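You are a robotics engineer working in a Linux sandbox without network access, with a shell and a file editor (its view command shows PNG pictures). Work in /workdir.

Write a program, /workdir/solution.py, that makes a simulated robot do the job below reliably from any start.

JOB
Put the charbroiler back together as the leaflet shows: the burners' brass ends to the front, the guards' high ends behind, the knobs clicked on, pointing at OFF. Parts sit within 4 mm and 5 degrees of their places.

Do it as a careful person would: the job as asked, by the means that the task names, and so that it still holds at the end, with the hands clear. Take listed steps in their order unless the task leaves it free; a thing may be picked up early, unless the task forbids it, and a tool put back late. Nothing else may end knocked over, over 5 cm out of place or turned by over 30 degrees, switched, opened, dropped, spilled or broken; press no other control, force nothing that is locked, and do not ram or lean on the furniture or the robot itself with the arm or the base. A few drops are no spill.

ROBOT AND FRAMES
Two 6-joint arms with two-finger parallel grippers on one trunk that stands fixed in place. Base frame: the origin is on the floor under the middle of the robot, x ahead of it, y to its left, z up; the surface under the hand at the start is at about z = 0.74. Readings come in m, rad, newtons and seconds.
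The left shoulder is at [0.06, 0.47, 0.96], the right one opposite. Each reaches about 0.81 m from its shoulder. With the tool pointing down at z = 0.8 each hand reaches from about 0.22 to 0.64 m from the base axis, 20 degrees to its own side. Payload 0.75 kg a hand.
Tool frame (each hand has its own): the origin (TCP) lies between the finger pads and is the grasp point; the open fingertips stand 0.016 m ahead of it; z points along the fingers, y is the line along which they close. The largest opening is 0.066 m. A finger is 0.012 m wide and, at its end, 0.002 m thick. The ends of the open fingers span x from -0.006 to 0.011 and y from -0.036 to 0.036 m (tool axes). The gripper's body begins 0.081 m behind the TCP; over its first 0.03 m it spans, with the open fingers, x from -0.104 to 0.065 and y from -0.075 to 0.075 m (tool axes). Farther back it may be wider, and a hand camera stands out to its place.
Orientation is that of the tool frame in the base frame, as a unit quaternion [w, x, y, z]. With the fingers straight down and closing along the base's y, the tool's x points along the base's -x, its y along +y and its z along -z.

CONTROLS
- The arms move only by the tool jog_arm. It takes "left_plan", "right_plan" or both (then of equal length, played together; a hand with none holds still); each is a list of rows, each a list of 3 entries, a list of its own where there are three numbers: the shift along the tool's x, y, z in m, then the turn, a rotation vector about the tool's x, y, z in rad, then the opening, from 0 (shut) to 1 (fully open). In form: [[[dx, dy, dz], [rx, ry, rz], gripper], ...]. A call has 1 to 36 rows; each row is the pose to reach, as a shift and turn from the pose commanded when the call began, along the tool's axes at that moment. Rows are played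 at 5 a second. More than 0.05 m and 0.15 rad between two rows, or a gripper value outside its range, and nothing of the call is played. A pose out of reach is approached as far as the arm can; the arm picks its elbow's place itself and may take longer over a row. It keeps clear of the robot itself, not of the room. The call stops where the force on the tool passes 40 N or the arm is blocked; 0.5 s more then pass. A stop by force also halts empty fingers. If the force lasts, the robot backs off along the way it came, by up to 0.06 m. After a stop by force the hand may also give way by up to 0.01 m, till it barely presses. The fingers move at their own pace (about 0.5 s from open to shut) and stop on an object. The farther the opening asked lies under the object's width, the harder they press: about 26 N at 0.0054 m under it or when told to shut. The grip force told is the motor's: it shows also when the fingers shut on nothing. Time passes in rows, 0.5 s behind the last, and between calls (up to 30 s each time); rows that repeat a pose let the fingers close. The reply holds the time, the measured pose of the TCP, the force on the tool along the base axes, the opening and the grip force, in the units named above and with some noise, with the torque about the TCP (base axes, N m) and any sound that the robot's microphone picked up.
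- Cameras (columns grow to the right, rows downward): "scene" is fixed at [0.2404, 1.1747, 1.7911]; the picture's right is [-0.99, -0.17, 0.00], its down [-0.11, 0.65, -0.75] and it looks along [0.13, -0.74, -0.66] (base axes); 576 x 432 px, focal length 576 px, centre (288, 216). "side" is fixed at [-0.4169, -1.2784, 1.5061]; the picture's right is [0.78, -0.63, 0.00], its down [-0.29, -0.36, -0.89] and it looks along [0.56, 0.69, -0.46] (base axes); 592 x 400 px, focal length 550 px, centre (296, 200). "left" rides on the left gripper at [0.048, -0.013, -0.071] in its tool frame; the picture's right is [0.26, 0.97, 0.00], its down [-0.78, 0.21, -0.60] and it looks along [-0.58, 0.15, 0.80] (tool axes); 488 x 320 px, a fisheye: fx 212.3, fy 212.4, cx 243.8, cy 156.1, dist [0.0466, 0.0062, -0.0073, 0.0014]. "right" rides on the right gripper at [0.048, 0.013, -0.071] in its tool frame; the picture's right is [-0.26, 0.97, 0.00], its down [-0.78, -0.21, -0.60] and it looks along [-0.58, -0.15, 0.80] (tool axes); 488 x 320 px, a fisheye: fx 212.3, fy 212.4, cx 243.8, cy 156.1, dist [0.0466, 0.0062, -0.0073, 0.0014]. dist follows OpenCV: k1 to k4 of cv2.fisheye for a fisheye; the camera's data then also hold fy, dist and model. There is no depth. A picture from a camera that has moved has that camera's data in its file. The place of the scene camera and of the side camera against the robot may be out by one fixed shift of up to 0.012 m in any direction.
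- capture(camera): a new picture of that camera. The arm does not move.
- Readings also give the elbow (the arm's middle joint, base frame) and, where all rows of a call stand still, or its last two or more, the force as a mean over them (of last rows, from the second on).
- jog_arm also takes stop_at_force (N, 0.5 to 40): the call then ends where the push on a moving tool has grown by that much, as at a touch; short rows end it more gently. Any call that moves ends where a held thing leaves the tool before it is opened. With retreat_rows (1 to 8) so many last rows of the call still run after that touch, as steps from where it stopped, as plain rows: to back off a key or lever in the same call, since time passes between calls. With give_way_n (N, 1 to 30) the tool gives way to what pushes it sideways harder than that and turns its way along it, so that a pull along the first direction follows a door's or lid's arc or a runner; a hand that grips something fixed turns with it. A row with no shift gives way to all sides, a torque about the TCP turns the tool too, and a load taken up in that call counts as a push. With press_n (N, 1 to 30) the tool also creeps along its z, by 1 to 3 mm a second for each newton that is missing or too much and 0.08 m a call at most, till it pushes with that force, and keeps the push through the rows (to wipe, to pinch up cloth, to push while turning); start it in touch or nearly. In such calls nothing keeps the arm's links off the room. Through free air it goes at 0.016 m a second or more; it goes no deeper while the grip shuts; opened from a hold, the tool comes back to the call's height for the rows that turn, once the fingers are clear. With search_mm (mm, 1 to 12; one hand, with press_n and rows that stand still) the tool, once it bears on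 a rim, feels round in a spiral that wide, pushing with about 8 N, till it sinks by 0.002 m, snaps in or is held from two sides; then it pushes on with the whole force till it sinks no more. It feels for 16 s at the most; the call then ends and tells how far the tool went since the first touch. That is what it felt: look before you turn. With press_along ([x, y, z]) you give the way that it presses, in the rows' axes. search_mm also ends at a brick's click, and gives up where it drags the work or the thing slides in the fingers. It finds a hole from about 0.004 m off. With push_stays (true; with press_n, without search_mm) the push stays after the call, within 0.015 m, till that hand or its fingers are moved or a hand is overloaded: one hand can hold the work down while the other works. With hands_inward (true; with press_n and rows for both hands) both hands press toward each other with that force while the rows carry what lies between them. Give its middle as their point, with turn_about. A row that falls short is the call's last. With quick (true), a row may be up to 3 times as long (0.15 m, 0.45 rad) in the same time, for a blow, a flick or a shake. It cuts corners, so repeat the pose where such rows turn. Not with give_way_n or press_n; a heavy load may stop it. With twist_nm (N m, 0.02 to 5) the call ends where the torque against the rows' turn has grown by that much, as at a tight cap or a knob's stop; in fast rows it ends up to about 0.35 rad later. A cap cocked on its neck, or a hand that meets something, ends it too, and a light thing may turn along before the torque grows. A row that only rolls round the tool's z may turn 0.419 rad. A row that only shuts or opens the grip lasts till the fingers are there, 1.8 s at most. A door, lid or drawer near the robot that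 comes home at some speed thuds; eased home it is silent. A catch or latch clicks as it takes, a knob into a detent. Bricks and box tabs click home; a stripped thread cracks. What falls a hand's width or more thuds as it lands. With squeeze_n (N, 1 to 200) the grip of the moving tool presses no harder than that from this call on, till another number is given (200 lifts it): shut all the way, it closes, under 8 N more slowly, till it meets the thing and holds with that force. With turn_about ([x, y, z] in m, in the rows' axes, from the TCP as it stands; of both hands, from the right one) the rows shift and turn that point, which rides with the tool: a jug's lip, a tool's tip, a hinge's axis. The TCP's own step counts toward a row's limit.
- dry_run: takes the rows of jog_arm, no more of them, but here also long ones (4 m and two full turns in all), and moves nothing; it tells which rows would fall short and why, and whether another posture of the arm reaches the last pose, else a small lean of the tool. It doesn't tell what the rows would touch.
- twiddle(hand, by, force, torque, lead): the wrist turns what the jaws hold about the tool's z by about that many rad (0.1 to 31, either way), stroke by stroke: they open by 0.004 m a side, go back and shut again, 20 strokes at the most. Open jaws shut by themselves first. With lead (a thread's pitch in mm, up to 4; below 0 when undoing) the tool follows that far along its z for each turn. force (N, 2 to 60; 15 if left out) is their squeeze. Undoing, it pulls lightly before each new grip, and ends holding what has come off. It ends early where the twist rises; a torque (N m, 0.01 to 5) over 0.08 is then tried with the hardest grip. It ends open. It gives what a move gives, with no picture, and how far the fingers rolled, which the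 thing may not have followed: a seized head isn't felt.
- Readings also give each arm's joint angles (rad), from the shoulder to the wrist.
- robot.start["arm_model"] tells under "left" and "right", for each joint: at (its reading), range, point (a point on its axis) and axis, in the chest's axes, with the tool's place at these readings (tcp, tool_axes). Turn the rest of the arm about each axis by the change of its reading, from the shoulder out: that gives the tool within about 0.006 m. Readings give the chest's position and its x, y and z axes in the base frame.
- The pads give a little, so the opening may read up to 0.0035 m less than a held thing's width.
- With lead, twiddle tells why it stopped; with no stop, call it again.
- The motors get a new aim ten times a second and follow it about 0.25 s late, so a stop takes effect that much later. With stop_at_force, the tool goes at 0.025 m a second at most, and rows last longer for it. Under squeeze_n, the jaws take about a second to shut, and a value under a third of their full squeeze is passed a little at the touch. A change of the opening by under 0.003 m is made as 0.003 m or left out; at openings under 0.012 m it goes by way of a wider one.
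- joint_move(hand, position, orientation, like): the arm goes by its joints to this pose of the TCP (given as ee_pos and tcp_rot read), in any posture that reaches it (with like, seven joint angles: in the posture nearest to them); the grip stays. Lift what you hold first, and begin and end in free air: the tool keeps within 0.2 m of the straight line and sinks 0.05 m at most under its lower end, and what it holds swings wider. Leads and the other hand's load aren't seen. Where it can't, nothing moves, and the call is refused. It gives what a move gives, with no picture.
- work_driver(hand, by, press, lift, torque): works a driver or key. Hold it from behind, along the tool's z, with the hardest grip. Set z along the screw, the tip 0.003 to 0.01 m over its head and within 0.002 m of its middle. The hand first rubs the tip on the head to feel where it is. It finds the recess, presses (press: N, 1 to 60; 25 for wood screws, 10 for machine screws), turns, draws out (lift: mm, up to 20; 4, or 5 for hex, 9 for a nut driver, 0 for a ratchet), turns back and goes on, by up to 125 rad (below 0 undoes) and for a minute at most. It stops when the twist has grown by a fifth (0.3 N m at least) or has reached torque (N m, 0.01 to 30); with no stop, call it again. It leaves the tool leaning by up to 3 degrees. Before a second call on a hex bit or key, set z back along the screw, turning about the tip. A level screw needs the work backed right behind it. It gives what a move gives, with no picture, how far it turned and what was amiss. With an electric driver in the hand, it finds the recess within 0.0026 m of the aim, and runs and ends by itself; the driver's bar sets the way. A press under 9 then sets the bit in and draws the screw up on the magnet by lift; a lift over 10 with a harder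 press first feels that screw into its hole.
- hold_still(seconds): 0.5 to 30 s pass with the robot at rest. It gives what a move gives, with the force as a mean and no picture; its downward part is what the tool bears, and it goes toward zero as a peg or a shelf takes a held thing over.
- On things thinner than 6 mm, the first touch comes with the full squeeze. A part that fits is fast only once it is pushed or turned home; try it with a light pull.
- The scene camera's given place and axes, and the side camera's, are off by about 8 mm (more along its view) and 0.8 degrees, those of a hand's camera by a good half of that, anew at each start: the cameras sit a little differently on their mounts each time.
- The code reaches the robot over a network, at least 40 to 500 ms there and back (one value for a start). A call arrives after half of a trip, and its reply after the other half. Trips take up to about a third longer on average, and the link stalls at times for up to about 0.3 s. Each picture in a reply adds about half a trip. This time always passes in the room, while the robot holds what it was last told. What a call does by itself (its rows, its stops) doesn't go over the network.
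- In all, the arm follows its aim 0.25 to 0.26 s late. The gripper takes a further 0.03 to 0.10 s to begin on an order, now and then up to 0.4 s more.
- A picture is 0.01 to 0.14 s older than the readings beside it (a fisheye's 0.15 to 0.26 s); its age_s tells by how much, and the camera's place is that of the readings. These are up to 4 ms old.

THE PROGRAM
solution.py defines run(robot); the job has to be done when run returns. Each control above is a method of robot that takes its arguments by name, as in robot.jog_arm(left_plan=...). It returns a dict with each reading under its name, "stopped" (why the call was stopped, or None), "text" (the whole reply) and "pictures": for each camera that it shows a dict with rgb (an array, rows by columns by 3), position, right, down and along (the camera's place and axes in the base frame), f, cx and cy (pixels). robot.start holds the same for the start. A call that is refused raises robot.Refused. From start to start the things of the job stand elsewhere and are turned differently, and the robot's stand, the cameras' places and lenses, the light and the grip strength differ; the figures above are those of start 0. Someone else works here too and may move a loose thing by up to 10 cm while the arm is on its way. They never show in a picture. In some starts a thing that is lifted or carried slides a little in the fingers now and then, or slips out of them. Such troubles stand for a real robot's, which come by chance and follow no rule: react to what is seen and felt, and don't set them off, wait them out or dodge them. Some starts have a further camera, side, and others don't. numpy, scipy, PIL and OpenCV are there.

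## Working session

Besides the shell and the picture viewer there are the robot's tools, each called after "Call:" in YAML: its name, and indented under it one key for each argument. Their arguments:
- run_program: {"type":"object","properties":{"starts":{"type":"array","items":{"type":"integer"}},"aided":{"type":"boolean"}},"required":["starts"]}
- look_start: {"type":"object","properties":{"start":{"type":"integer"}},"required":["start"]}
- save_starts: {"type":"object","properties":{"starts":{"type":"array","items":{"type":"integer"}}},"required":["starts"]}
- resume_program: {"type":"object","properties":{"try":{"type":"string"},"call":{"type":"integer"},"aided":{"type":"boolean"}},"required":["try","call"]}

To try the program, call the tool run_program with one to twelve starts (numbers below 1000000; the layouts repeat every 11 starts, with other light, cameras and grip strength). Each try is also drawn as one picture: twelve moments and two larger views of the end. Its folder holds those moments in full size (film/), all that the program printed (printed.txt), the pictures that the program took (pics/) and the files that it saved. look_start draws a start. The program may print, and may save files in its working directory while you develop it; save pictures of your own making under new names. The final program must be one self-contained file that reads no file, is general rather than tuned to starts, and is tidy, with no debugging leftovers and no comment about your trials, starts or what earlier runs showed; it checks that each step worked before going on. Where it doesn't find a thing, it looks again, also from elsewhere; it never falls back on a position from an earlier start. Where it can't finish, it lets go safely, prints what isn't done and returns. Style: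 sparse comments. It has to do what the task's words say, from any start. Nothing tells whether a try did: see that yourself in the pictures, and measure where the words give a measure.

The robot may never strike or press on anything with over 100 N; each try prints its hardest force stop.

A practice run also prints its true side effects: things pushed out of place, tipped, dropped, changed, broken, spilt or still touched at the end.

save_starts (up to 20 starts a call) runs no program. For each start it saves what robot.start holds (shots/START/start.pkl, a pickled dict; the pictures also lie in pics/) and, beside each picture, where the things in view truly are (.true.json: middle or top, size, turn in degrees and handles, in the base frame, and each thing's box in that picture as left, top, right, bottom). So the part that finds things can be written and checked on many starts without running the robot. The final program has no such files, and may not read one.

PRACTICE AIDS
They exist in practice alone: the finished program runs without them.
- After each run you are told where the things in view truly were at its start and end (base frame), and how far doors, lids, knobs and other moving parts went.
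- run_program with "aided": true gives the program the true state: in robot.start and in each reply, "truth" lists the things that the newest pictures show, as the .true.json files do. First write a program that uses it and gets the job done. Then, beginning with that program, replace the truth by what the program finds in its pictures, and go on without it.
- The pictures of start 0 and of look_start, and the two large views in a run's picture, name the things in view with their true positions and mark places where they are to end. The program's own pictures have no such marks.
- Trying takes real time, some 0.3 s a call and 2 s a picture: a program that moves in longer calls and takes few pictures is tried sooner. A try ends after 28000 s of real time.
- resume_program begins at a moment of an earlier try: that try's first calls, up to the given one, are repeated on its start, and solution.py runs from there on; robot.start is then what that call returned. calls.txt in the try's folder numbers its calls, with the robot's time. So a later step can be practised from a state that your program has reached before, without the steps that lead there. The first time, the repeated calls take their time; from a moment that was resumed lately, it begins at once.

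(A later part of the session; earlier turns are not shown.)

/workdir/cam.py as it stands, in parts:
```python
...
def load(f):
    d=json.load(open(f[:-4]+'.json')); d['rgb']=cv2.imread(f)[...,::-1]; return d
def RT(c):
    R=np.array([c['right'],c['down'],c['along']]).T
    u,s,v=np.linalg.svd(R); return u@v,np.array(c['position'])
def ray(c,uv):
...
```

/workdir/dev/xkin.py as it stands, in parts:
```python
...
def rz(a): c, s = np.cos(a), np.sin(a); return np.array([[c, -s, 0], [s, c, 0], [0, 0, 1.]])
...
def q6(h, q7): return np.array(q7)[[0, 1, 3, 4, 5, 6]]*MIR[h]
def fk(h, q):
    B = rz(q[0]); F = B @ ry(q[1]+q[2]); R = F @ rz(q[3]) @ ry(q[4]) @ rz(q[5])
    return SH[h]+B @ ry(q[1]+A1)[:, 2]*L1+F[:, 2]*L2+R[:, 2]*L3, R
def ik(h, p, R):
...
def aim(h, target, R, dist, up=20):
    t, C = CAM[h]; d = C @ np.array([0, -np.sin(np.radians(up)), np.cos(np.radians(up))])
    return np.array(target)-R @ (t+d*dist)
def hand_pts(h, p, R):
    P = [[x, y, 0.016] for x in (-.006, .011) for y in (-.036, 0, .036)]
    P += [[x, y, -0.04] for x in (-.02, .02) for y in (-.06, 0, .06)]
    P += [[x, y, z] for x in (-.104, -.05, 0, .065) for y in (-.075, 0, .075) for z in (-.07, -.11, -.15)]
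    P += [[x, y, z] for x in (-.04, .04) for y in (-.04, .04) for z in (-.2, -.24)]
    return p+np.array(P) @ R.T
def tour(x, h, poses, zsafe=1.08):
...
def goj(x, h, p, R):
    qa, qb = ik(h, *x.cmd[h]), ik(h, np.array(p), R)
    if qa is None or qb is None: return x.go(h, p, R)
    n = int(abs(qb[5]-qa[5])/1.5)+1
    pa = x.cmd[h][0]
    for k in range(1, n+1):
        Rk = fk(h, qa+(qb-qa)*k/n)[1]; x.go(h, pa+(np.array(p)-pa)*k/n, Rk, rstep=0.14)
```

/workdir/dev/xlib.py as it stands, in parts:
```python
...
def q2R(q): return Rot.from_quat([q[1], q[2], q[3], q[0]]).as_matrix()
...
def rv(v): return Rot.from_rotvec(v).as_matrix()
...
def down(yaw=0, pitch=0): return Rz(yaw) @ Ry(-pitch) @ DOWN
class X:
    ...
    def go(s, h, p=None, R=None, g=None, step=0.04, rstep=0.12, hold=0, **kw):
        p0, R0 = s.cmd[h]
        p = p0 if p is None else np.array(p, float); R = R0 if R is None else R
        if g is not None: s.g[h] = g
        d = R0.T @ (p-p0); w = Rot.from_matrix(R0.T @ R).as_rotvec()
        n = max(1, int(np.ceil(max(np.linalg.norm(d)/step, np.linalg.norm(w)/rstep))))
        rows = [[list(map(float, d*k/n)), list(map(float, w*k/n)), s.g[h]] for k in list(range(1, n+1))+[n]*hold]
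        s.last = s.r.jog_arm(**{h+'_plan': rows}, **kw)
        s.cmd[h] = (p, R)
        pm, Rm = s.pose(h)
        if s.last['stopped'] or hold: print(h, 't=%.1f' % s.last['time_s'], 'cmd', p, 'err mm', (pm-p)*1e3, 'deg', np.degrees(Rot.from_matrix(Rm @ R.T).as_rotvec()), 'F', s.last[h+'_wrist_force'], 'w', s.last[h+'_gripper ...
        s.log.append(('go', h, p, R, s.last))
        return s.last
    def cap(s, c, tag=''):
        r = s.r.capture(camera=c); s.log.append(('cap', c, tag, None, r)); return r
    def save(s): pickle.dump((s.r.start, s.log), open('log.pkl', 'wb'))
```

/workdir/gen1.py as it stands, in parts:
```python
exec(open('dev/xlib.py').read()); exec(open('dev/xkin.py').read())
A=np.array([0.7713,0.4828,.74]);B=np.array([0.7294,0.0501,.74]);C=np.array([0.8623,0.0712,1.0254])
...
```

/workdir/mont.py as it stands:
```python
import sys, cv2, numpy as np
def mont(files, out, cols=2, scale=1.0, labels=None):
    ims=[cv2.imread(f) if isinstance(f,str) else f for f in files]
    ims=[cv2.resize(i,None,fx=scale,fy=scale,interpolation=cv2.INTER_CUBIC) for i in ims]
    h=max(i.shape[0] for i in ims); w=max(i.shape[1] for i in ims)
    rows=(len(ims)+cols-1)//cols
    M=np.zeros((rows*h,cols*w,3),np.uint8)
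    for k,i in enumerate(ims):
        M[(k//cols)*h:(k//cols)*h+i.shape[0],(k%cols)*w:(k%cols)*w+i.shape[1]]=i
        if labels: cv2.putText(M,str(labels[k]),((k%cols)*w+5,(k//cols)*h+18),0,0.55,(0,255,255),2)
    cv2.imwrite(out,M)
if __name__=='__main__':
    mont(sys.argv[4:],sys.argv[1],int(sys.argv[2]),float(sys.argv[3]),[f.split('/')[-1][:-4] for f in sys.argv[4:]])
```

View /workdir/view/a.png

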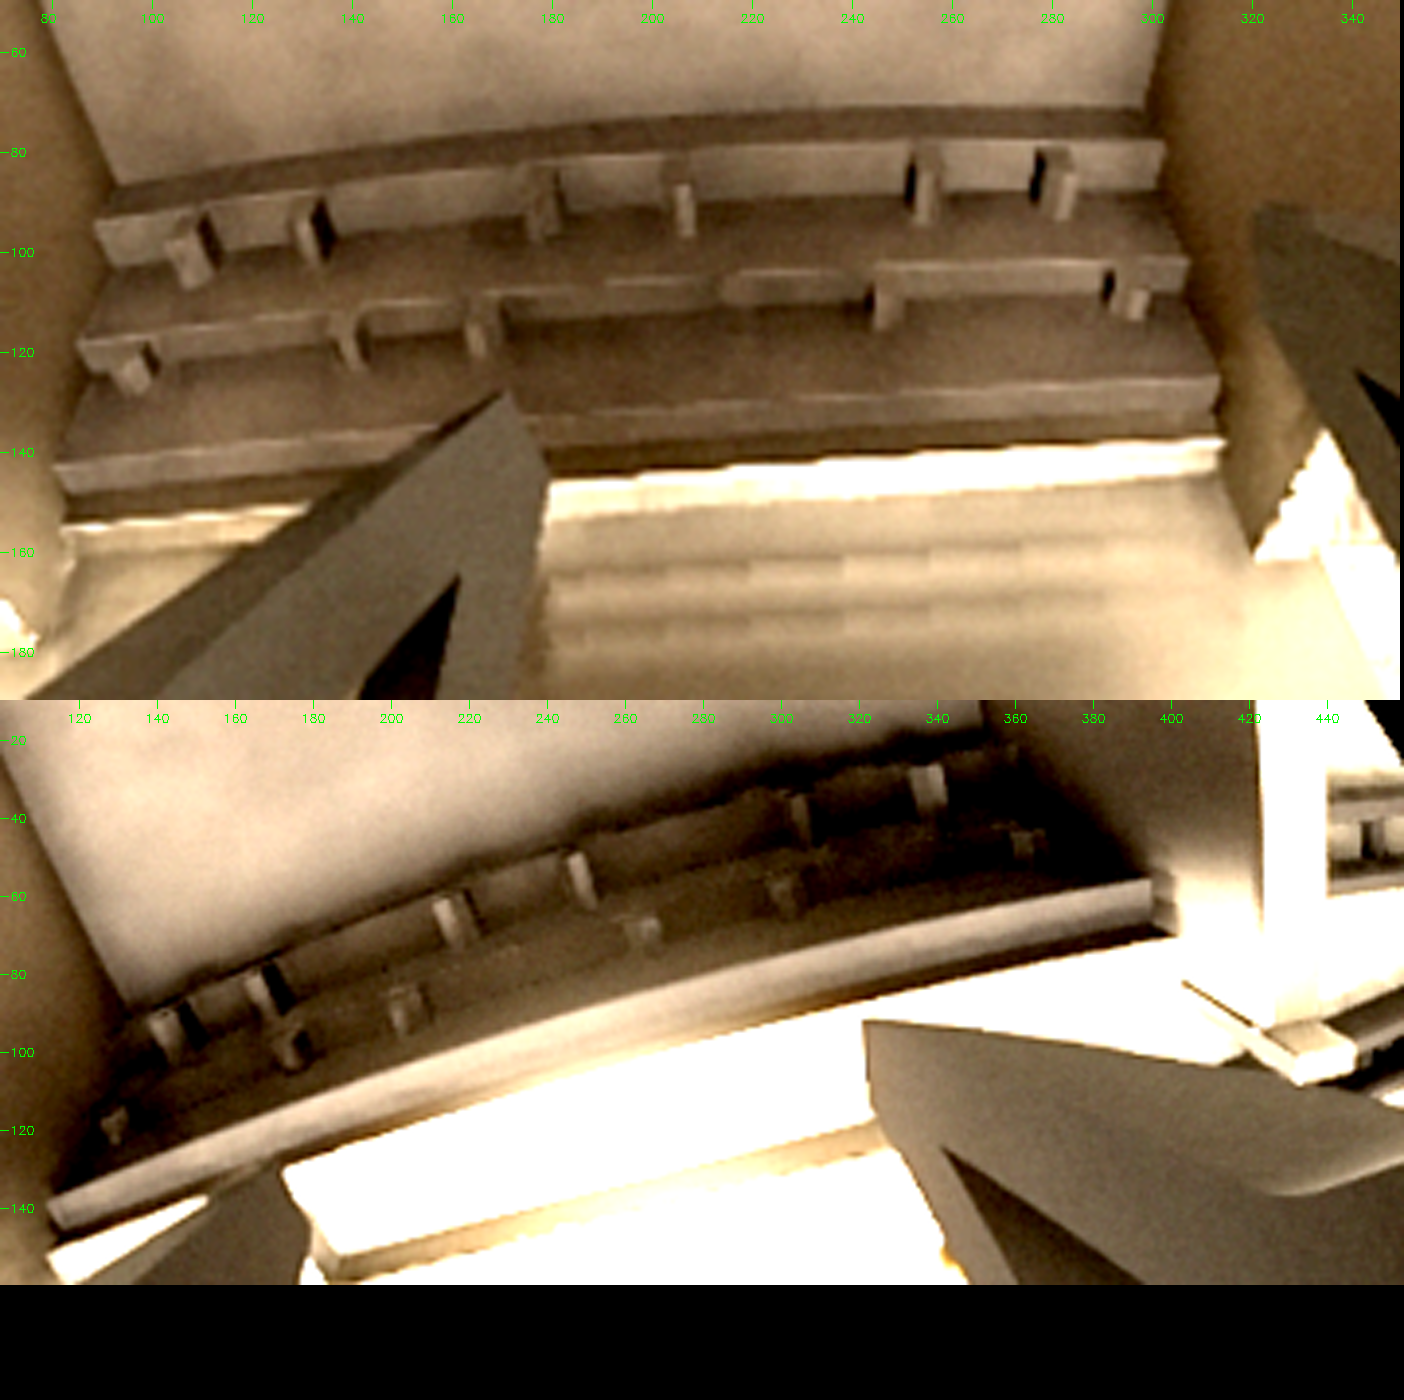

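```bash
cd /workdir; cat > ba0.py <<'E'
exec(open('dev/xlib.py').read()); exec(open('dev/xkin.py').read())
from scipy.optimize import least_squares
st,log=pickle.load(open('runs/004_start0/log.pkl','rb'))
ids=[52,57,63,66,68,73,78,85,92,95,101,106,108,113,115,121,127,129,135,140,145,151,156]
V={}; k=0
for i,e in enumerate(log):
    if e[0]=='cap' and e[1]=='right':
        V[ids[k]]=(e[4]['pictures']['right'],log[i-1][4]); k+=1
def M(i,u,v):
    j=ids.index(i)%6; return ((u-927*(j%2)+.5)/1.9-.5,(v-608*(j//2)+.5)/1.9-.5)
N=dict(PFR='xp0,-wo,zp',PFL='xp0,wo,zp',PBR='xp1,-wo,zp',PBL='xp1,wo,zp',KFR='xp1,-kw,zp',KFL='xp1,kw,zp',KBR='xk,-kw,zp',KBL='xk,kw,zp',SR='xs,-sp,zst',SM='xs,0,zst',SL='xs,sp,zst',BTR='x5,-wo,zb',BTL='x5,wo,zb',
 L1R='x1,-w,z1',L1L='x1,w,z1',L2R='x2,-w,z2',L2L='x2,w,z2',L3R='x3,-w,z3',L3L='x3,w,z3',SBRo='x5,-wo,zs',SBRi='x5,-w,zs',F3R='-x3,-w,z3',F3L='-x3,w,z3',F4L='-x4,w,z4',F4R='-x4,-w,z4',SFRo='-x5,-wo,zs',SFRi='-x5,-w,zs',BBR='x5,-wo,z0',PFRb='xp0,-wo,z0',PBRb='xp1,-wo,z0',FFL='-x1,w,zf')
O={108:'PFR 211 128 SR 368 128 SM 623 48 SL 815 19 PBR 287 256 PBL 877 91 KFR 409 215 KBR 441 294 KFL 805 102 KBL 801 185 SBRi 500 588 L1R 479 464 F4R 360 414',
113:'PFR 1000 238 SR 1081 241 SM 1250 153 SL 1500 67 PBR 1068 329 PBL 1642 130 KFR 1138 300 KFL 1522 162 L1R 1296 492 L1L 1590 420',
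115:'PFR 160 884 PFL 861 664 SM 523 825 SL 769 758 KBR 378 990 PBL 851 808',
121:'SR 1343 757 SM 1420 943 SL 1461 1041 PFL 1507 1062 PBR 1179 643 KFR 1245 778 KBR 1170 814 KBL 1343 1047 KFL 1400 1040 PBL 1419 1073 F4R 1011 795',
127:'SR 473 1321 SM 249 1411 SL 128 1476 PFR 655 1344 PFL 118 1529 PBL 60 1447 KFL 97 1408 KBL 62 1334',
129:'SR 1485 1404 SL 1119 1519 PBR 1616 1262 KFR 1457 1288 PFL 1091 1559 PBL 1036 1484 KFL 1084 1447 KBL 1043 1374',
135:'SM 516 160 SL 553 296 PFL 598 342 PBL 512 359 KFL 494 306 KBL 433 318',
151:'PFR 1594 724 PBR 1474 752 PFRb 1555 644 PBRb 1443 668 BBR 1075 821 SFRo 1392 922 SM 1533 849 SL 1528 879',
145:'BTR 377 1080 PBR 245 701 KFR 308 674 KBR 331 724 SR 284 625 L1R 386 911 SBRi 395 1015 SFRo 240 797 F4R 273 785 F4L 655 657',
52:'BTR 364 526 L1R 398 212 L1L 801 101 L2R 405 256 L2L 829 139 L3R 408 299 L3L 863 174 SBRo 385 391 SBRi 412 386',
57:'BTL 1611 410',
101:'BTR 423 1590 SBRo 430 1446 SBRi 458 1449 BBR 412 1303 L1L 745 1392',
106:'BTR 1492 1786 SBRi 1498 1700 PBR 1335 1273 KFR 1457 1238 KBR 1474 1315 F4R 1412 1412',
140:'BTR 1000 131 SM 1590 120 SR 1571 2 F4L 1503 307 L1L 1318 302',
156:'BTR 415 1632 BTL 603 1588 SBRo 410 1504 BBR 380 1310',
63:'SR 544 935 SM 407 965 PFR 638 937 PBR 634 852 KFR 532 873 F3R 601 753 F3L 151 906 FFL 187 815',
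66:'SM 1435 937 SL 1302 965 KFL 1278 913',
68:'SL 481 1552 SM 627 1519 PFL 411 1588 PBL 376 1516 KFL 459 1495 F3R 869 1309 F3L 318 1441 F4R 884 1335 FFL 343 1341',
73:'SR 1502 1463 SM 1382 1506 SL 1286 1541 FFL 1141 1422 F3R 1545 1326',
78:'SR 440 285 PFR 549 288 PBR 523 195 KFR 421 222 SFRo 497 130 SFRi 462 139 F4R 446 106',
85:'SR 1570 168 SM 1576 295 SL 1578 378 PFR 1597 42 PBR 1472 69 PBL 1537 418 SFRo 1350 150',
92:'SM 76 670 SR 143 801 PFR 177 884 PBR 241 853 KFR 203 767 SBRo 825 731 SBRi 824 703',
95:'SR 1168 740 PFR 1192 843 PBR 1284 806 KFR 1235 706 SFRo 1361 839 SFRi 1355 806'}
obs=[]
for i,s in O.items():
    s=s.split()
    for k in range(0,len(s),3): obs.append((i,N[s[k]],M(i,float(s[k+1]),float(s[k+2]))))
for e,uv in [('x1,-w,zf',(93,86.5)),('x1,w,zf',(298.5,71)),('x1,-w,z1',(88.5,93.5)),('x1,w,z1',(302.5,77.5)),('x2,-w,z1',(91.5,103)),('x2,w,z1',(301,86.5)),('x2,-w,z2',(85,118)),('x2,w,z2',(307,101.5)),('x3,-w,z2',(88,123.5)),('x3,w,z2',(306.5,107.5)),('x3,-w,z3',(80,142.5)),('x3,w,z3',(313.5,125)),('x4,-w,z3',(83,148.5)),('x4,w,z3',(312.5,131)),('x4,-w,z4',(81,155)),('x4,w,z4',(314.5,137.5)),('x5,w,z4',(313,143.5)),('x5,w,zs',(320.5,161))]: obs.append((57,e,uv))
for e,uv in [('-x3,-w,z3',(394.5,56)),('-x3,w,z3',(112,139)),('-x4,w,z4',(112,151)),('-x4,-w,z4',(402,70)),('-x1,w,zf',(131,87)),('-x1,-w,zf',(352,17))]: obs.append((66,e,uv))
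D=dict(w=.15,wo=.162,x1=.09,x2=.103,x3=.114,x4=.125,x5=.137,zf=.05,z1=.07,z2=.1,z3=.14,z4=.15,zs=.18,zb=.25,z0=.03,xp0=-.26,xp1=-.19,xk=-.145,kw=.102,zp=.09,xs=-.225,sp=.1,zst=.1)
keys=list(D); codes=[compile(o[1],'','eval') for o in obs]
def proj(P,c):
    r=np.hypot(P[...,0],P[...,1]); th=np.arctan2(r,P[...,2]); k=c['dist']; t2=th*th
    s=th*(1+t2*(k[0]+t2*(k[1]+t2*(k[2]+t2*k[3]))))/r
    return np.stack([c['f']*s*P[...,0]+c['cx'],c['fy']*s*P[...,1]+c['cy']],-1)
Q={};MT={}
for i,(c,r) in V.items():
    p,R=np.array(r['right_ee_pos']),q2R(r['right_tcp_rot']); Q[i]=ik('right',p,R)
    MT[i]=(R.T@(c['position']-p),R.T@np.array([c['right'],c['down'],c['along']]).T)
mt=np.median([m[0] for m in MT.values()],0); mR=Rot.from_matrix([m[1] for m in MT.values()]).mean().as_matrix(); print(mt,mR.T)
def campose(i,x):
    p,R=fk('right',Q[i]+x[:6]); e=x[15+6*ids.index(i):][:6]
    return p+R@(mt+x[6:9])+e[:3], rv(e[3:])@R@mR@rv(x[9:12])
def res(x):
    d=dict(zip(keys,x[-len(keys):])); C={i:campose(i,x) for i in ids}; out=[]
    for o,cd in zip(obs,codes):
        P=rz(x[14])@np.array(eval(cd,d))+[x[12],x[13],.74]; t,R=C[o[0]]
        out.append(proj(R.T@(P-t),V[o[0]][0])-o[2])
    return np.r_[np.ravel(out),x[:6]/[.01,.01,.01,.05,.05,.05],x[6:9]/.003,x[9:12]/.006,(x[15:15+6*len(ids)].reshape(-1,6)/([.002]*3+[.012]*3)).ravel()]
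x0=np.r_[np.zeros(12),.49,-.135,0,np.zeros(6*len(ids)),[D[k] for k in keys]]
s=least_squares(res,x0,loss='soft_l1',x_scale=0.01,max_nfev=40); x=s.x
r=res(x)[:2*len(obs)].reshape(-1,2); print('rms',np.sqrt((r**2).mean()))
for o,e in zip(obs,r):
    if np.hypot(*e)>2.5: print(o,e)
print('dq',np.degrees(x[:6]),'mount',x[6:9]*1e3,np.degrees(x[9:12]),'body',x[12:14],np.degrees(x[14]))
print({k:round(v*1e3,1) for k,v in zip(keys,x[-len(keys):].tolist())})
for j,i in enumerate(ids): print(i,np.round(x[15+6*j:][:3]*1e3,1),np.round(np.degrees(x[18+6*j:][:3]),2))
pickle.dump(dict(poses={i:campose(i,x) for i in ids},body=x[12:15],D=dict(zip(keys,x[-len(keys):])),V=V),open('ba0.pkl','wb'))
E
python3 ba0.py
```

```text
[ 0.0483  0.0128 -0.0702] [[-0.2571  0.9664  0.0002]
 [-0.7755 -0.2062 -0.5967]
 [-0.5766 -0.1536  0.8025]]
rms 1.2970153058009484
(115, 'xk,-kw,zp', (198.71052631578948, 200.81578947368422)) [ 0.1198 12.173 ]
(121, 'xp1,-kw,zp', (167.13157894736844, 89.23684210526316)) [2.547  0.8183]
(121, 'xp1,wo,zp', (258.7105263157895, 244.5)) [2.1645 1.5093]
(129, 'xp1,-kw,zp', (278.7105263157895, 37.65789473684211)) [1.2168 2.5794]
(129, 'xp1,wo,zp', (57.131578947368425, 140.81578947368422)) [-1.731  -2.7561]
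(145, '-x4,w,z4', (344.5, 25.55263157894737)) [-0.0013  2.5907]
(52, 'x3,-w,z3', (214.5, 157.13157894736844)) [-1.7781  2.9474]
(57, 'x5,wo,zb', (359.7631578947369, 215.55263157894737)) [-5.8546  0.0497]
(101, 'x5,-wo,zb', (222.39473684210526, 196.60526315789474)) [9.2527 0.119 ]
(156, 'x5,-wo,zb', (218.1842105263158, 218.71052631578948)) [6.7906 0.4294]
(78, '-x5,-w,zs', (242.92105263157896, 72.92105263157895)) [-2.908   1.3467]
(78, '-x4,-w,z4', (234.5, 55.55263157894737)) [ 4.5035 -0.6809]
(92, 'xp1,-kw,zp', (106.60526315789474, 83.44736842105263)) [-4.4355  1.9757]
(95, '-x5,-wo,zs', (228.1842105263158, 121.3421052631579)) [3.3576 0.0763]
dq [-0.0012 -0.2486  0.1153  0.8875 -2.116   3.3316] mount [-4.8521 -1.8376  1.3784] [-0.234  -0.0946 -0.0174] body [ 0.5234 -0.1203] 0.013246006028103084
{'w': 149.6, 'wo': 164.7, 'x1': 81.8, 'x2': 100.4, 'x3': 112.1, 'x4': 122.3, 'x5': 131.3, 'zf': 36.7, 'z1': 53.7, 'z2': 85.3, 'z3': 120.0, 'z4': 132.3, 'zs': 163.3, 'zb': 236.0, 'z0': 20.5, 'xp0': -258.3, 'xp1': -188.3, 'xk': -142.9, 'kw': 101.7, 'zp': 83.7, 'xs': -230.7, 'sp': 99.7, 'zst': 93.6}
52 [0.3 0.2 1.8] [-0.35  1.02 -0.26]
57 [ 2.4 -1.   0.3] [ 0.19  0.3  -0.36]
63 [-0.6  0.  -1.6] [ 0.19 -0.08  0.33]
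66 [ 0.2  0.3 -0.9] [-0.02  0.1  -0.11]
68 [-0.  -0.2 -1.1] [-0.   -0.05 -0.23]
73 [ 0.4  0.5 -1. ] [-0.22  0.11  0.09]
78 [0.5 0.1 0.2] [-0.11 -0.12  0.04]
85 [ 0.6 -1.5  0.1] [ 0.26 -0.17 -0.09]
92 [-0.8 -1.  -1.2] [-0.11 -0.12 -0.17]
95 [1.6 0.8 0.1] [-0.26  0.17  0.18]
101 [-0.5 -0.2  1.1] [ 0.14  0.35 -0.22]
106 [-1.7  0.1  0.4] [-0.2  -0.46  0.36]
108 [ 0.3  0.4 -0.3] [-0.04  0.02  0.14]
113 [ 0.7 -1.  -0.4] [ 0.39  0.3  -0.07]
115 [-0.7  0.3 -0.1] [ 0.07 -0.3  -0.49]
121 [-1.2 -0.7  0.3] [ 0.19 -0.22  0.15]
127 [-1.1  0.   0.2] [ 0.27 -0.16 -0.09]
129 [-0.7  0.1  0.6] [ 0.32 -0.14  0.3 ]
135 [0.  0.6 0.2] [ 0.17 -0.17 -0.  ]
140 [0.5 0.  0.3] [ 0.34 -0.24  0.5 ]
145 [0.1 0.3 0.8] [ 0.01 -0.2  -0.1 ]
151 [ 1.5  0.  -0.8] [0.17 0.09 0.35]
156 [-1.2  1.9  0.6] [-0.07  0.09  0.08]
```

```bash
cd /workdir
python3 - <<'E'
exec(open('dev/xlib.py').read()); exec(open('dev/xkin.py').read())
st,log=pickle.load(open('runs/004_start0/log.pkl','rb'))
prev=None
for e in log:
    if e[0]=='go' and e[1]=='right':
        qc=ik('right',e[2],e[3]); qm=q6('right',e[4]['right_joint angles'])
        if qc is not None and prev is not None and 'right_mean force' in e[4]: print(np.round(qc-prev,2),np.round((qm-qc)*1e3,0))
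        prev=qc
E
```

```text
[ 0.    0.24 -0.04  0.   -0.2  -0.  ] [ 1. -3.  4.  0.  8.  5.]
[-0.    0.1   0.19  0.   -0.29  0.03] [ -0.   5. -28.   5.  21.  -5.]
[ 0.    0.01  0.37  0.   -0.38  0.  ] [ -1.   0. -12.   5.   5.   3.]
[ 0.14  0.17 -0.27  0.    0.1   0.14] [-1. -9.  4.  2.  5. -5.]
[ 0.11  0.26 -0.45  0.    0.19  0.11] [-1.  2. -6.  0.  7. -4.]
[ 0.01  0.14  0.15 -0.02 -0.28 -0.06] [ -4. -11.  -5.   7.   1.   2.]
[ 0.    0.04  0.33 -0.   -0.37  0.  ] [ -2.  -9. -11.   5.   9.  -5.]
[ 0.    0.04  0.32  0.   -0.37  0.  ] [  1. -12. -10.   2.   6.  -1.]
[ 0.   -0.03  0.4  -0.   -0.36 -0.  ] [ -4.  14. -14.   5.  12.  -5.]
[ 0.1  -0.27  0.4   0.   -0.13  0.1 ] [ -4.  30. -12.   5.   9.  -6.]
[-0.   -0.02  0.36  0.01 -0.34 -0.06] [-3.  7. -1.  5.  6.  1.]
[ 0.    0.04  0.32 -0.   -0.37 -0.  ] [ -5. -16.  -3.   3.   3.  -7.]
[ 0.27  0.1   0.09  0.   -0.18  0.27] [ -4. -14.  -7.   2.   6.  -6.]
[ 0.    0.04  0.52 -0.   -0.56  0.  ] [ -0. -11.  -4.  -2.   4.  -2.]
[-0.01 -0.2   0.35  0.   -0.15 -0.01] [ 1. 22.  2. -2. -0.  1.]
[-0.    0.15  0.46  0.   -0.61 -0.  ] [  4. -13. -14.  -5.  14.   4.]
[ 0.    0.15  0.46  0.   -0.61  0.  ] [ -2. -13. -13.  -5.  13.   3.]
[-0.05  0.12 -0.2   0.    0.08 -0.05] [  2. -11.   7.  -3.  -2.   2.]
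[ 0.    0.04  0.34  0.   -0.38  0.  ] [ -2.  -8. -14.  -3.  13.  -7.]
[ 0.  0.  0. -0.  0.  0.] [ 1. -2. -6. -2. 10. -1.]
[0. 0. 0. 0. 0. 0.] [-1.  0. -8. -2. 10. -1.]
[ 0.  0.  0. -0.  0.  0.] [ -3.   3. -14.  -2.  13. -10.]
[0. 0. 0. 0. 0. 0.] [ -3.   3. -15.  -2.  13. -10.]
[ 0.    0.22  0.36  0.08 -0.44 -0.39] [ -5. -12.  -4.   4.   9.  -6.]
[ 0.    0.11  0.34  0.11 -0.34 -0.32] [-2. -5. -8.  5. 10.  1.]
```

```bash
cd /workdir; cat > gen2.py <<'E'
exec(open('dev/xlib.py').read()); exec(open('dev/xkin.py').read())
BX,BY=.523,-.120
def clear(h,p,R,extra=()):
    P=hand_pts(h,p,R); c=[(P[:,2]-.74).min()-0.02]
    for lo,hi in [([BX-.14,BY-.17,.74],[BX+.14,BY+.17,.93]),([BX-.26,BY-.17,.74],[BX,BY+.17,.84]),([BX+.13,BY-.175,.74],[BX+.14,BY+.175,.98]),([-.3,-.62,.7],[.2,.62,.875]),([.74,.03,.74],[.9,.5,1.03]),([.25,.36,.74],[.53,.42,.825]),([.44,.43,.74],[.68,.6,.825])]:
        d=np.maximum(np.array(lo)-P,P-hi); c.append(np.where((d>0).any(1),np.linalg.norm(np.maximum(d,0),axis=1),d.max(1)).min())
    return min(c)
def mk(h,L):
    out=[]
    for T,yaw,pit,dist in L:
        R=down(yaw,pit)
        for k in range(25):
            p=aim(h,T,R,dist+k*.01,17)
            if clear(h,p,R)>0.015: break
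        q=ik(h,p,R); ok=q is not None and q[4]>.35 and abs(q[3])<1.6; print(h,T,yaw,pit,k,q,ok)
        if ok: out.append((p.round(4).tolist(),yaw,pit))
    return out
lt=mk('left',[((.328,.224,.75),0,0,.2),((.315,.15,.75),0,0,.12),((.34,.30,.75),0,0,.12),((.33,.2,.75),-90,0,.16),((.32,.15,.75),-90,20,.14),((.34,.29,.75),90,0,.14),((.33,.22,.75),90,0,.2),((.33,.22,.75),150,0,.16),
 ((.56,.234,.75),0,0,.2),((.56,.33,.75),0,10,.13),((.56,.34,.75),-70,20,.14),((.53,.3,.75),-90,0,.16),((.55,.2,.75),-40,15,.15),((.52,.31,.75),90,-10,.15),
 ((.389,.393,.78),-90,0,.2),((.389,.393,.78),90,0,.22),((.3,.4,.77),90,0,.15),((.48,.39,.78),-90,25,.15),((.3,.4,.77),-90,25,.15),((.28,.4,.77),0,0,.13),((.4,.393,.78),0,0,.2),((.50,.39,.77),150,0,.15),((.46,.58,.77),-30,25,.16),((.56,.514,.78),50,15,.2),((.56,.514,.78),0,15,.25)])
rt=mk('right',[((.38,-.46,.75),0,0,.22),((.38,-.56,.75),0,0,.12),((.38,-.46,.75),0,0,.12),((.47,-.46,.75),0,25,.15),((.38,-.56,.75),90,0,.12),((.47,-.56,.75),90,30,.14),((.38,-.46,.75),-90,0,.18),((.42,-.38,.75),150,0,.14),
 ((.392,-.64,.755),0,0,.1),((.392,-.64,.755),0,30,.1),((.392,-.64,.755),90,0,.1),((.392,-.64,.755),90,35,.1),((.392,-.64,.755),-90,0,.1),((.392,-.64,.755),-140,0,.1),((.332,-.68,.755),-45,0,.1),((.332,-.68,.755),45,10,.1),
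 ((.542,-.752,.76),0,10,.2),((.47,-.73,.76),-16,20,.13),((.542,-.752,.76),-100,0,.17),((.50,-.74,.76),60,0,.17),((.56,-.75,.76),-60,25,.17)])
open('dev/e3.py','w').write(f'''
def run(robot):
    x = X(robot)
    x.go('left', [0.3, 0.3, 1.08], down(0, 0))
    x.go('right', [0.46, -0.17, 1.02], down(0, 0), hold=2)
    q0 = ik('right', *x.cmd['right']); s = np.array([1,1,-1,1,1,1.]); rec = []
    for k in list(range(1,7))+list(range(5,-9,-1))+list(range(-7,1))+[6,-6,3,-3,0,10,0,-10,0]:
        q = q0+s*k*0.005; r = x.go('right', *fk('right', q), hold=0)
        print('stair', k, (q6('right', r['right_joint angles'])-q)*1e3*s, r['right_wrist_force'])
    r = robot.hold_still(seconds=5); print('still', (q6('right', r['right_joint angles'])-q)*1e3*s)
    tour(x,'right',[(p,down(a,b),1.) for p,a,b in {rt}], 0.98)
    x.go('right', x.cmd['right'][0]+[-.1,.1,.1]); goj(x,'right',[0.4,-0.55,1.0],down(0,-20))
    for g in (1,.75,.5,.3,.15,0.):
        x.go('right', g=g, hold=4); x.cap('right')
    tour(x,'left',[(p,down(a,b),1.) for p,a,b in {lt}], 0.98)
    goj(x,'left',[0.3,0.12,1.10],down(-90,55)); x.go('right',g=1)
    for yaw in (0,45,90,135):
        goj(x,'right',[0.3,-0.12,1.1],down(yaw,0)); x.go('right',hold=2); x.cap('left')
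    x.go('right',g=0,hold=4); x.cap('left')
    x.save()
''')
print(ik('left',np.array([0.3,0.12,1.10]),down(-90,55)))
E
python3 gen2.py | grep -v True; cat dev/xlib.py dev/xkin.py dev/e3.py > solution.py; sed -i 's/if s.last\[.stopped.\] or hold: print/if s.last["stopped"] or "out of reach" in s.last["text"]: print/' dev/xlib.py solution.py
```

```text
right (0.47, -0.46, 0.75) 0 25 0 [ 0.0315  0.219   2.3124 -0.0768  0.1746  0.1042] False
right (0.392, -0.64, 0.755) 0 30 2 [-0.6694  0.2708  2.38    1.3723  0.322  -1.9626] False
[-0.6604 -0.1689  1.9113 -0.9331  0.9359  1.3111]
```

Call:
run_program:
  starts: [0]
  aided: true

```text
start 0: the program ran to its end; ended at 463 s after 268 calls; force stops 0; side effects: none; picture: runs/005_start0/film.png
truly, at the start (base frame, m): tube burner middle [0.237, 0.181, 0.752], turned -20.0 degrees; flame radiant middle [0.477, 0.206, 0.753], turned -3.0 degrees; tube burner middle [0.328, 0.224, 0.752], turned -9.0 degrees; flame radiant middle [0.56, 0.234, 0.753], turned 1.0 degrees; tube burner middle [0.406, 0.188, 0.752], turned 3.0 degrees; flame radiant middle [0.652, 0.234, 0.753], turned -169.0 degrees; cast iron grate middle [0.282, -0.463, 0.752], turned 10.0 degrees; cast iron grate middle [0.38, -0.46, 0.752], turned 0.0 degrees; cast iron grate middle [0.472, -0.457, 0.752], turned -2.0 degrees; cast iron grate middle [0.615, -0.456, 0.752], turned 2.0 degrees; cast iron grate middle [0.743, -0.365, 0.752], turned -160.0 degrees; splash guard middle [0.389, 0.393, 0.781], turned -93.0 degrees; splash guard middle [0.561, 0.514, 0.781], turned 57.0 degrees; grease trough middle [0.542, -0.752, 0.76], turned 164.0 degrees; gas knob middle [0.332, -0.68, 0.755], turned -136.0 degrees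; gas knob middle [0.392, -0.64, 0.755], turned -90.0 degrees
truly, at the end (base frame, m): tube burner middle [0.237, 0.181, 0.752], turned -20.0 degrees; flame radiant middle [0.477, 0.206, 0.753], turned -3.0 degrees; tube burner middle [0.328, 0.224, 0.752], turned -9.0 degrees; flame radiant middle [0.56, 0.234, 0.753], turned 1.0 degrees; tube burner middle [0.406, 0.188, 0.752], turned 3.0 degrees; flame radiant middle [0.652, 0.234, 0.753], turned -169.0 degrees; cast iron grate middle [0.282, -0.463, 0.752], turned 10.0 degrees; cast iron grate middle [0.38, -0.46, 0.752], turned 0.0 degrees; cast iron grate middle [0.472, -0.457, 0.752], turned -2.0 degrees; cast iron grate middle [0.615, -0.456, 0.752], turned 2.0 degrees; cast iron grate middle [0.743, -0.365, 0.752], turned -160.0 degrees; splash guard middle [0.389, 0.393, 0.781], turned -93.0 degrees; splash guard middle [0.561, 0.514, 0.781], turned 57.0 degrees; grease trough middle [0.542, -0.752, 0.76], turned 164.0 degrees; gas knob middle [0.332, -0.68, 0.755], turned -136.0 degrees; gas knob middle [0.392, -0.64, 0.755], turned -90.0 degrees
1 -7.9064 -5.6099 -7.     -1.2962 -3.5011] [-12.7, -10.8, -6.0]
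stair 5 [ 1.4989 -1.9064  4.3901 -2.      7.7038  1.4989] [-13.1, -9.8, -6.7]
stair 4 [ 1.4989  3.0936  9.3901  3.     12.7038  1.4989] [-2.0, -1.2, 0.7]
stair 3 [ 2.4989  8.0936 14.3901  4.     10.7038  2.4989] [2.0, 2.3, 3.0]
stair 2 [ 2.4989 13.0936 16.3901  6.      9.7038  2.4989] [8.4, 6.9, 4.9]
stair 1 [ 0.4989 18.0936 19.3901  9.     14.7038  0.4989] [7.2, 5.7, 3.7]
stair 0 [ 0.4989 23.0936 17.3901  7.     12.7038  0.4989] [8.2, 6.4, 3.3]
stair -1 [ 0.4989 28.0936 22.3901  7.     17.7038  0.4989] [1.6, 2.2, 0.0]
stair -2 [ 3.4989 32.0936 20.3901  1.     16.7038  3.4989] [10.0, 8.1, 2.1]
stair -3 [ 1.4989 37.0936 20.3901  5.     14.7038  3.4989] [13.1, 10.1, 4.7]
stair -4 [ 3.4989 38.0936 16.3901  4.     10.7038  4.4989] [14.9, 10.4, 5.3]
stair -5 [ 2.4989 40.0936 16.3901  4.     10.7038  4.4989] [14.2, 10.9, 5.1]
stair -6 [ 0.4989 39.0936 14.3901  6.      8.7038  2.4989] [14.4, 9.7, 5.0]
stair -7 [ 0.4989 37.0936 14.3901  7.      9.7038  4.4989] [14.5, 11.0, 5.1]
stair -8 [ 0.4989 39.0936 15.3901  9.      9.7038  3.4989] [15.6, 10.7, 5.7]
stair -7 [-2.5011 32.0936  7.3901  2.      2.7038 -1.5011] [5.6, 2.6, -1.4]
stair -6 [-2.5011 25.0936  3.3901 -3.      2.7038 -0.5011] [-0.2, -0.2, -4.0]
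stair -5 [-5.5011 20.0936  5.3901  4.      8.7038 -4.5011] [-5.7, -4.8, -5.8]
stair -4 [-2.5011 15.0936  2.3901  1.      6.7038 -3.5011] [-7.5, -6.0, -5.7]
stair -3 [-1.5011 10.0936  2.3901 -2.      7.7038 -1.5011] [-9.1, -6.3, -5.9]
stair -2 [-1.5011  5.0936  1.3901 -4.      5.7038 -3.5011] [-10.0, -6.4, -6.3]
stair -1 [-1.5011  0.0936 -1.6099 -4.      2.7038 -3.5011] [-7.7, -6.1, -4.1]
stair 0 [-4.5011 -2.9064  0.3901  2.      4.7038 -4.5011] [-12.3, -8.7, -5.5]
stair 6 [-3.5011 -6.9064 -2.6099 -2.      3.7038 -6.5011] [-12.2, -9.8, -5.9]
stair -6 [ 2.4989 43.0936 23.3901  6.     18.7038  6.4989] [13.4, 9.1, 4.1]
stair 3 [-0.5011 -3.9064 -6.6099 -8.      3.7038 -5.5011] [-10.5, -8.3, -5.3]
stair -3 [ 1.4989 26.0936 20.3901  5.     19.7038  5.4989] [6.7, 5.8, 3.4]
stair 0 [-4.5011 11.0936  5.3901  2.      4.7038 -9.5011] [-1.7, -1.5, -1.3]
stair 10 [-2.5011 -7.9064 -4.6099 -6.      3.7038 -4.5011] [-12.7, -10.0, -6.1]
stair 0 [ 2.4989 41.0936 17.3901  5.     11.7038  2.4989] [15.4, 11.3, 4.4]
stair -10 [ 1.4989 44.0936 23.3901  6.     15.7038  3.4989] [14.4, 9.7, 4.9]
stair 0 [-4.5011 -5.9064 -1.6099 -2.      0.7038 -9.5011] [-13.4, -9.8, -6.2]
still [-2.5011 -2.9064  1.3901  0.      2.7038 -8.5011]
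```

```bash
cd /workdir
python3 - <<'E'
import glob,cv2,numpy as np
from mont import mont
f=sorted(glob.glob('runs/005_start0/pics/*_right.png'))[1:]
l=sorted(glob.glob('runs/005_start0/pics/*_left.png'))[1:]
print(len(f),len(l))
g=lambda x,a=0,b=320,c=0,d=488:(255*(cv2.imread(x)[a:b,c:d]/255.)**0.6).astype(np.uint8)
n=lambda F:[x.split('/')[-1][:3] for x in F]
mont([g(x,0,200,60,400) for x in f[:19]],'view/a.png',5,1.1,n(f[:19]))
mont([g(x) for x in f[19:]+l[-5:]],'view/b.png',4,.9,n(f[19:]+l[-5:]))
mont([g(x,0,200,60,400) for x in l[:25]],'view/c.png',5,1.1,n(l[:25]))
E
```

```text
25 30
```

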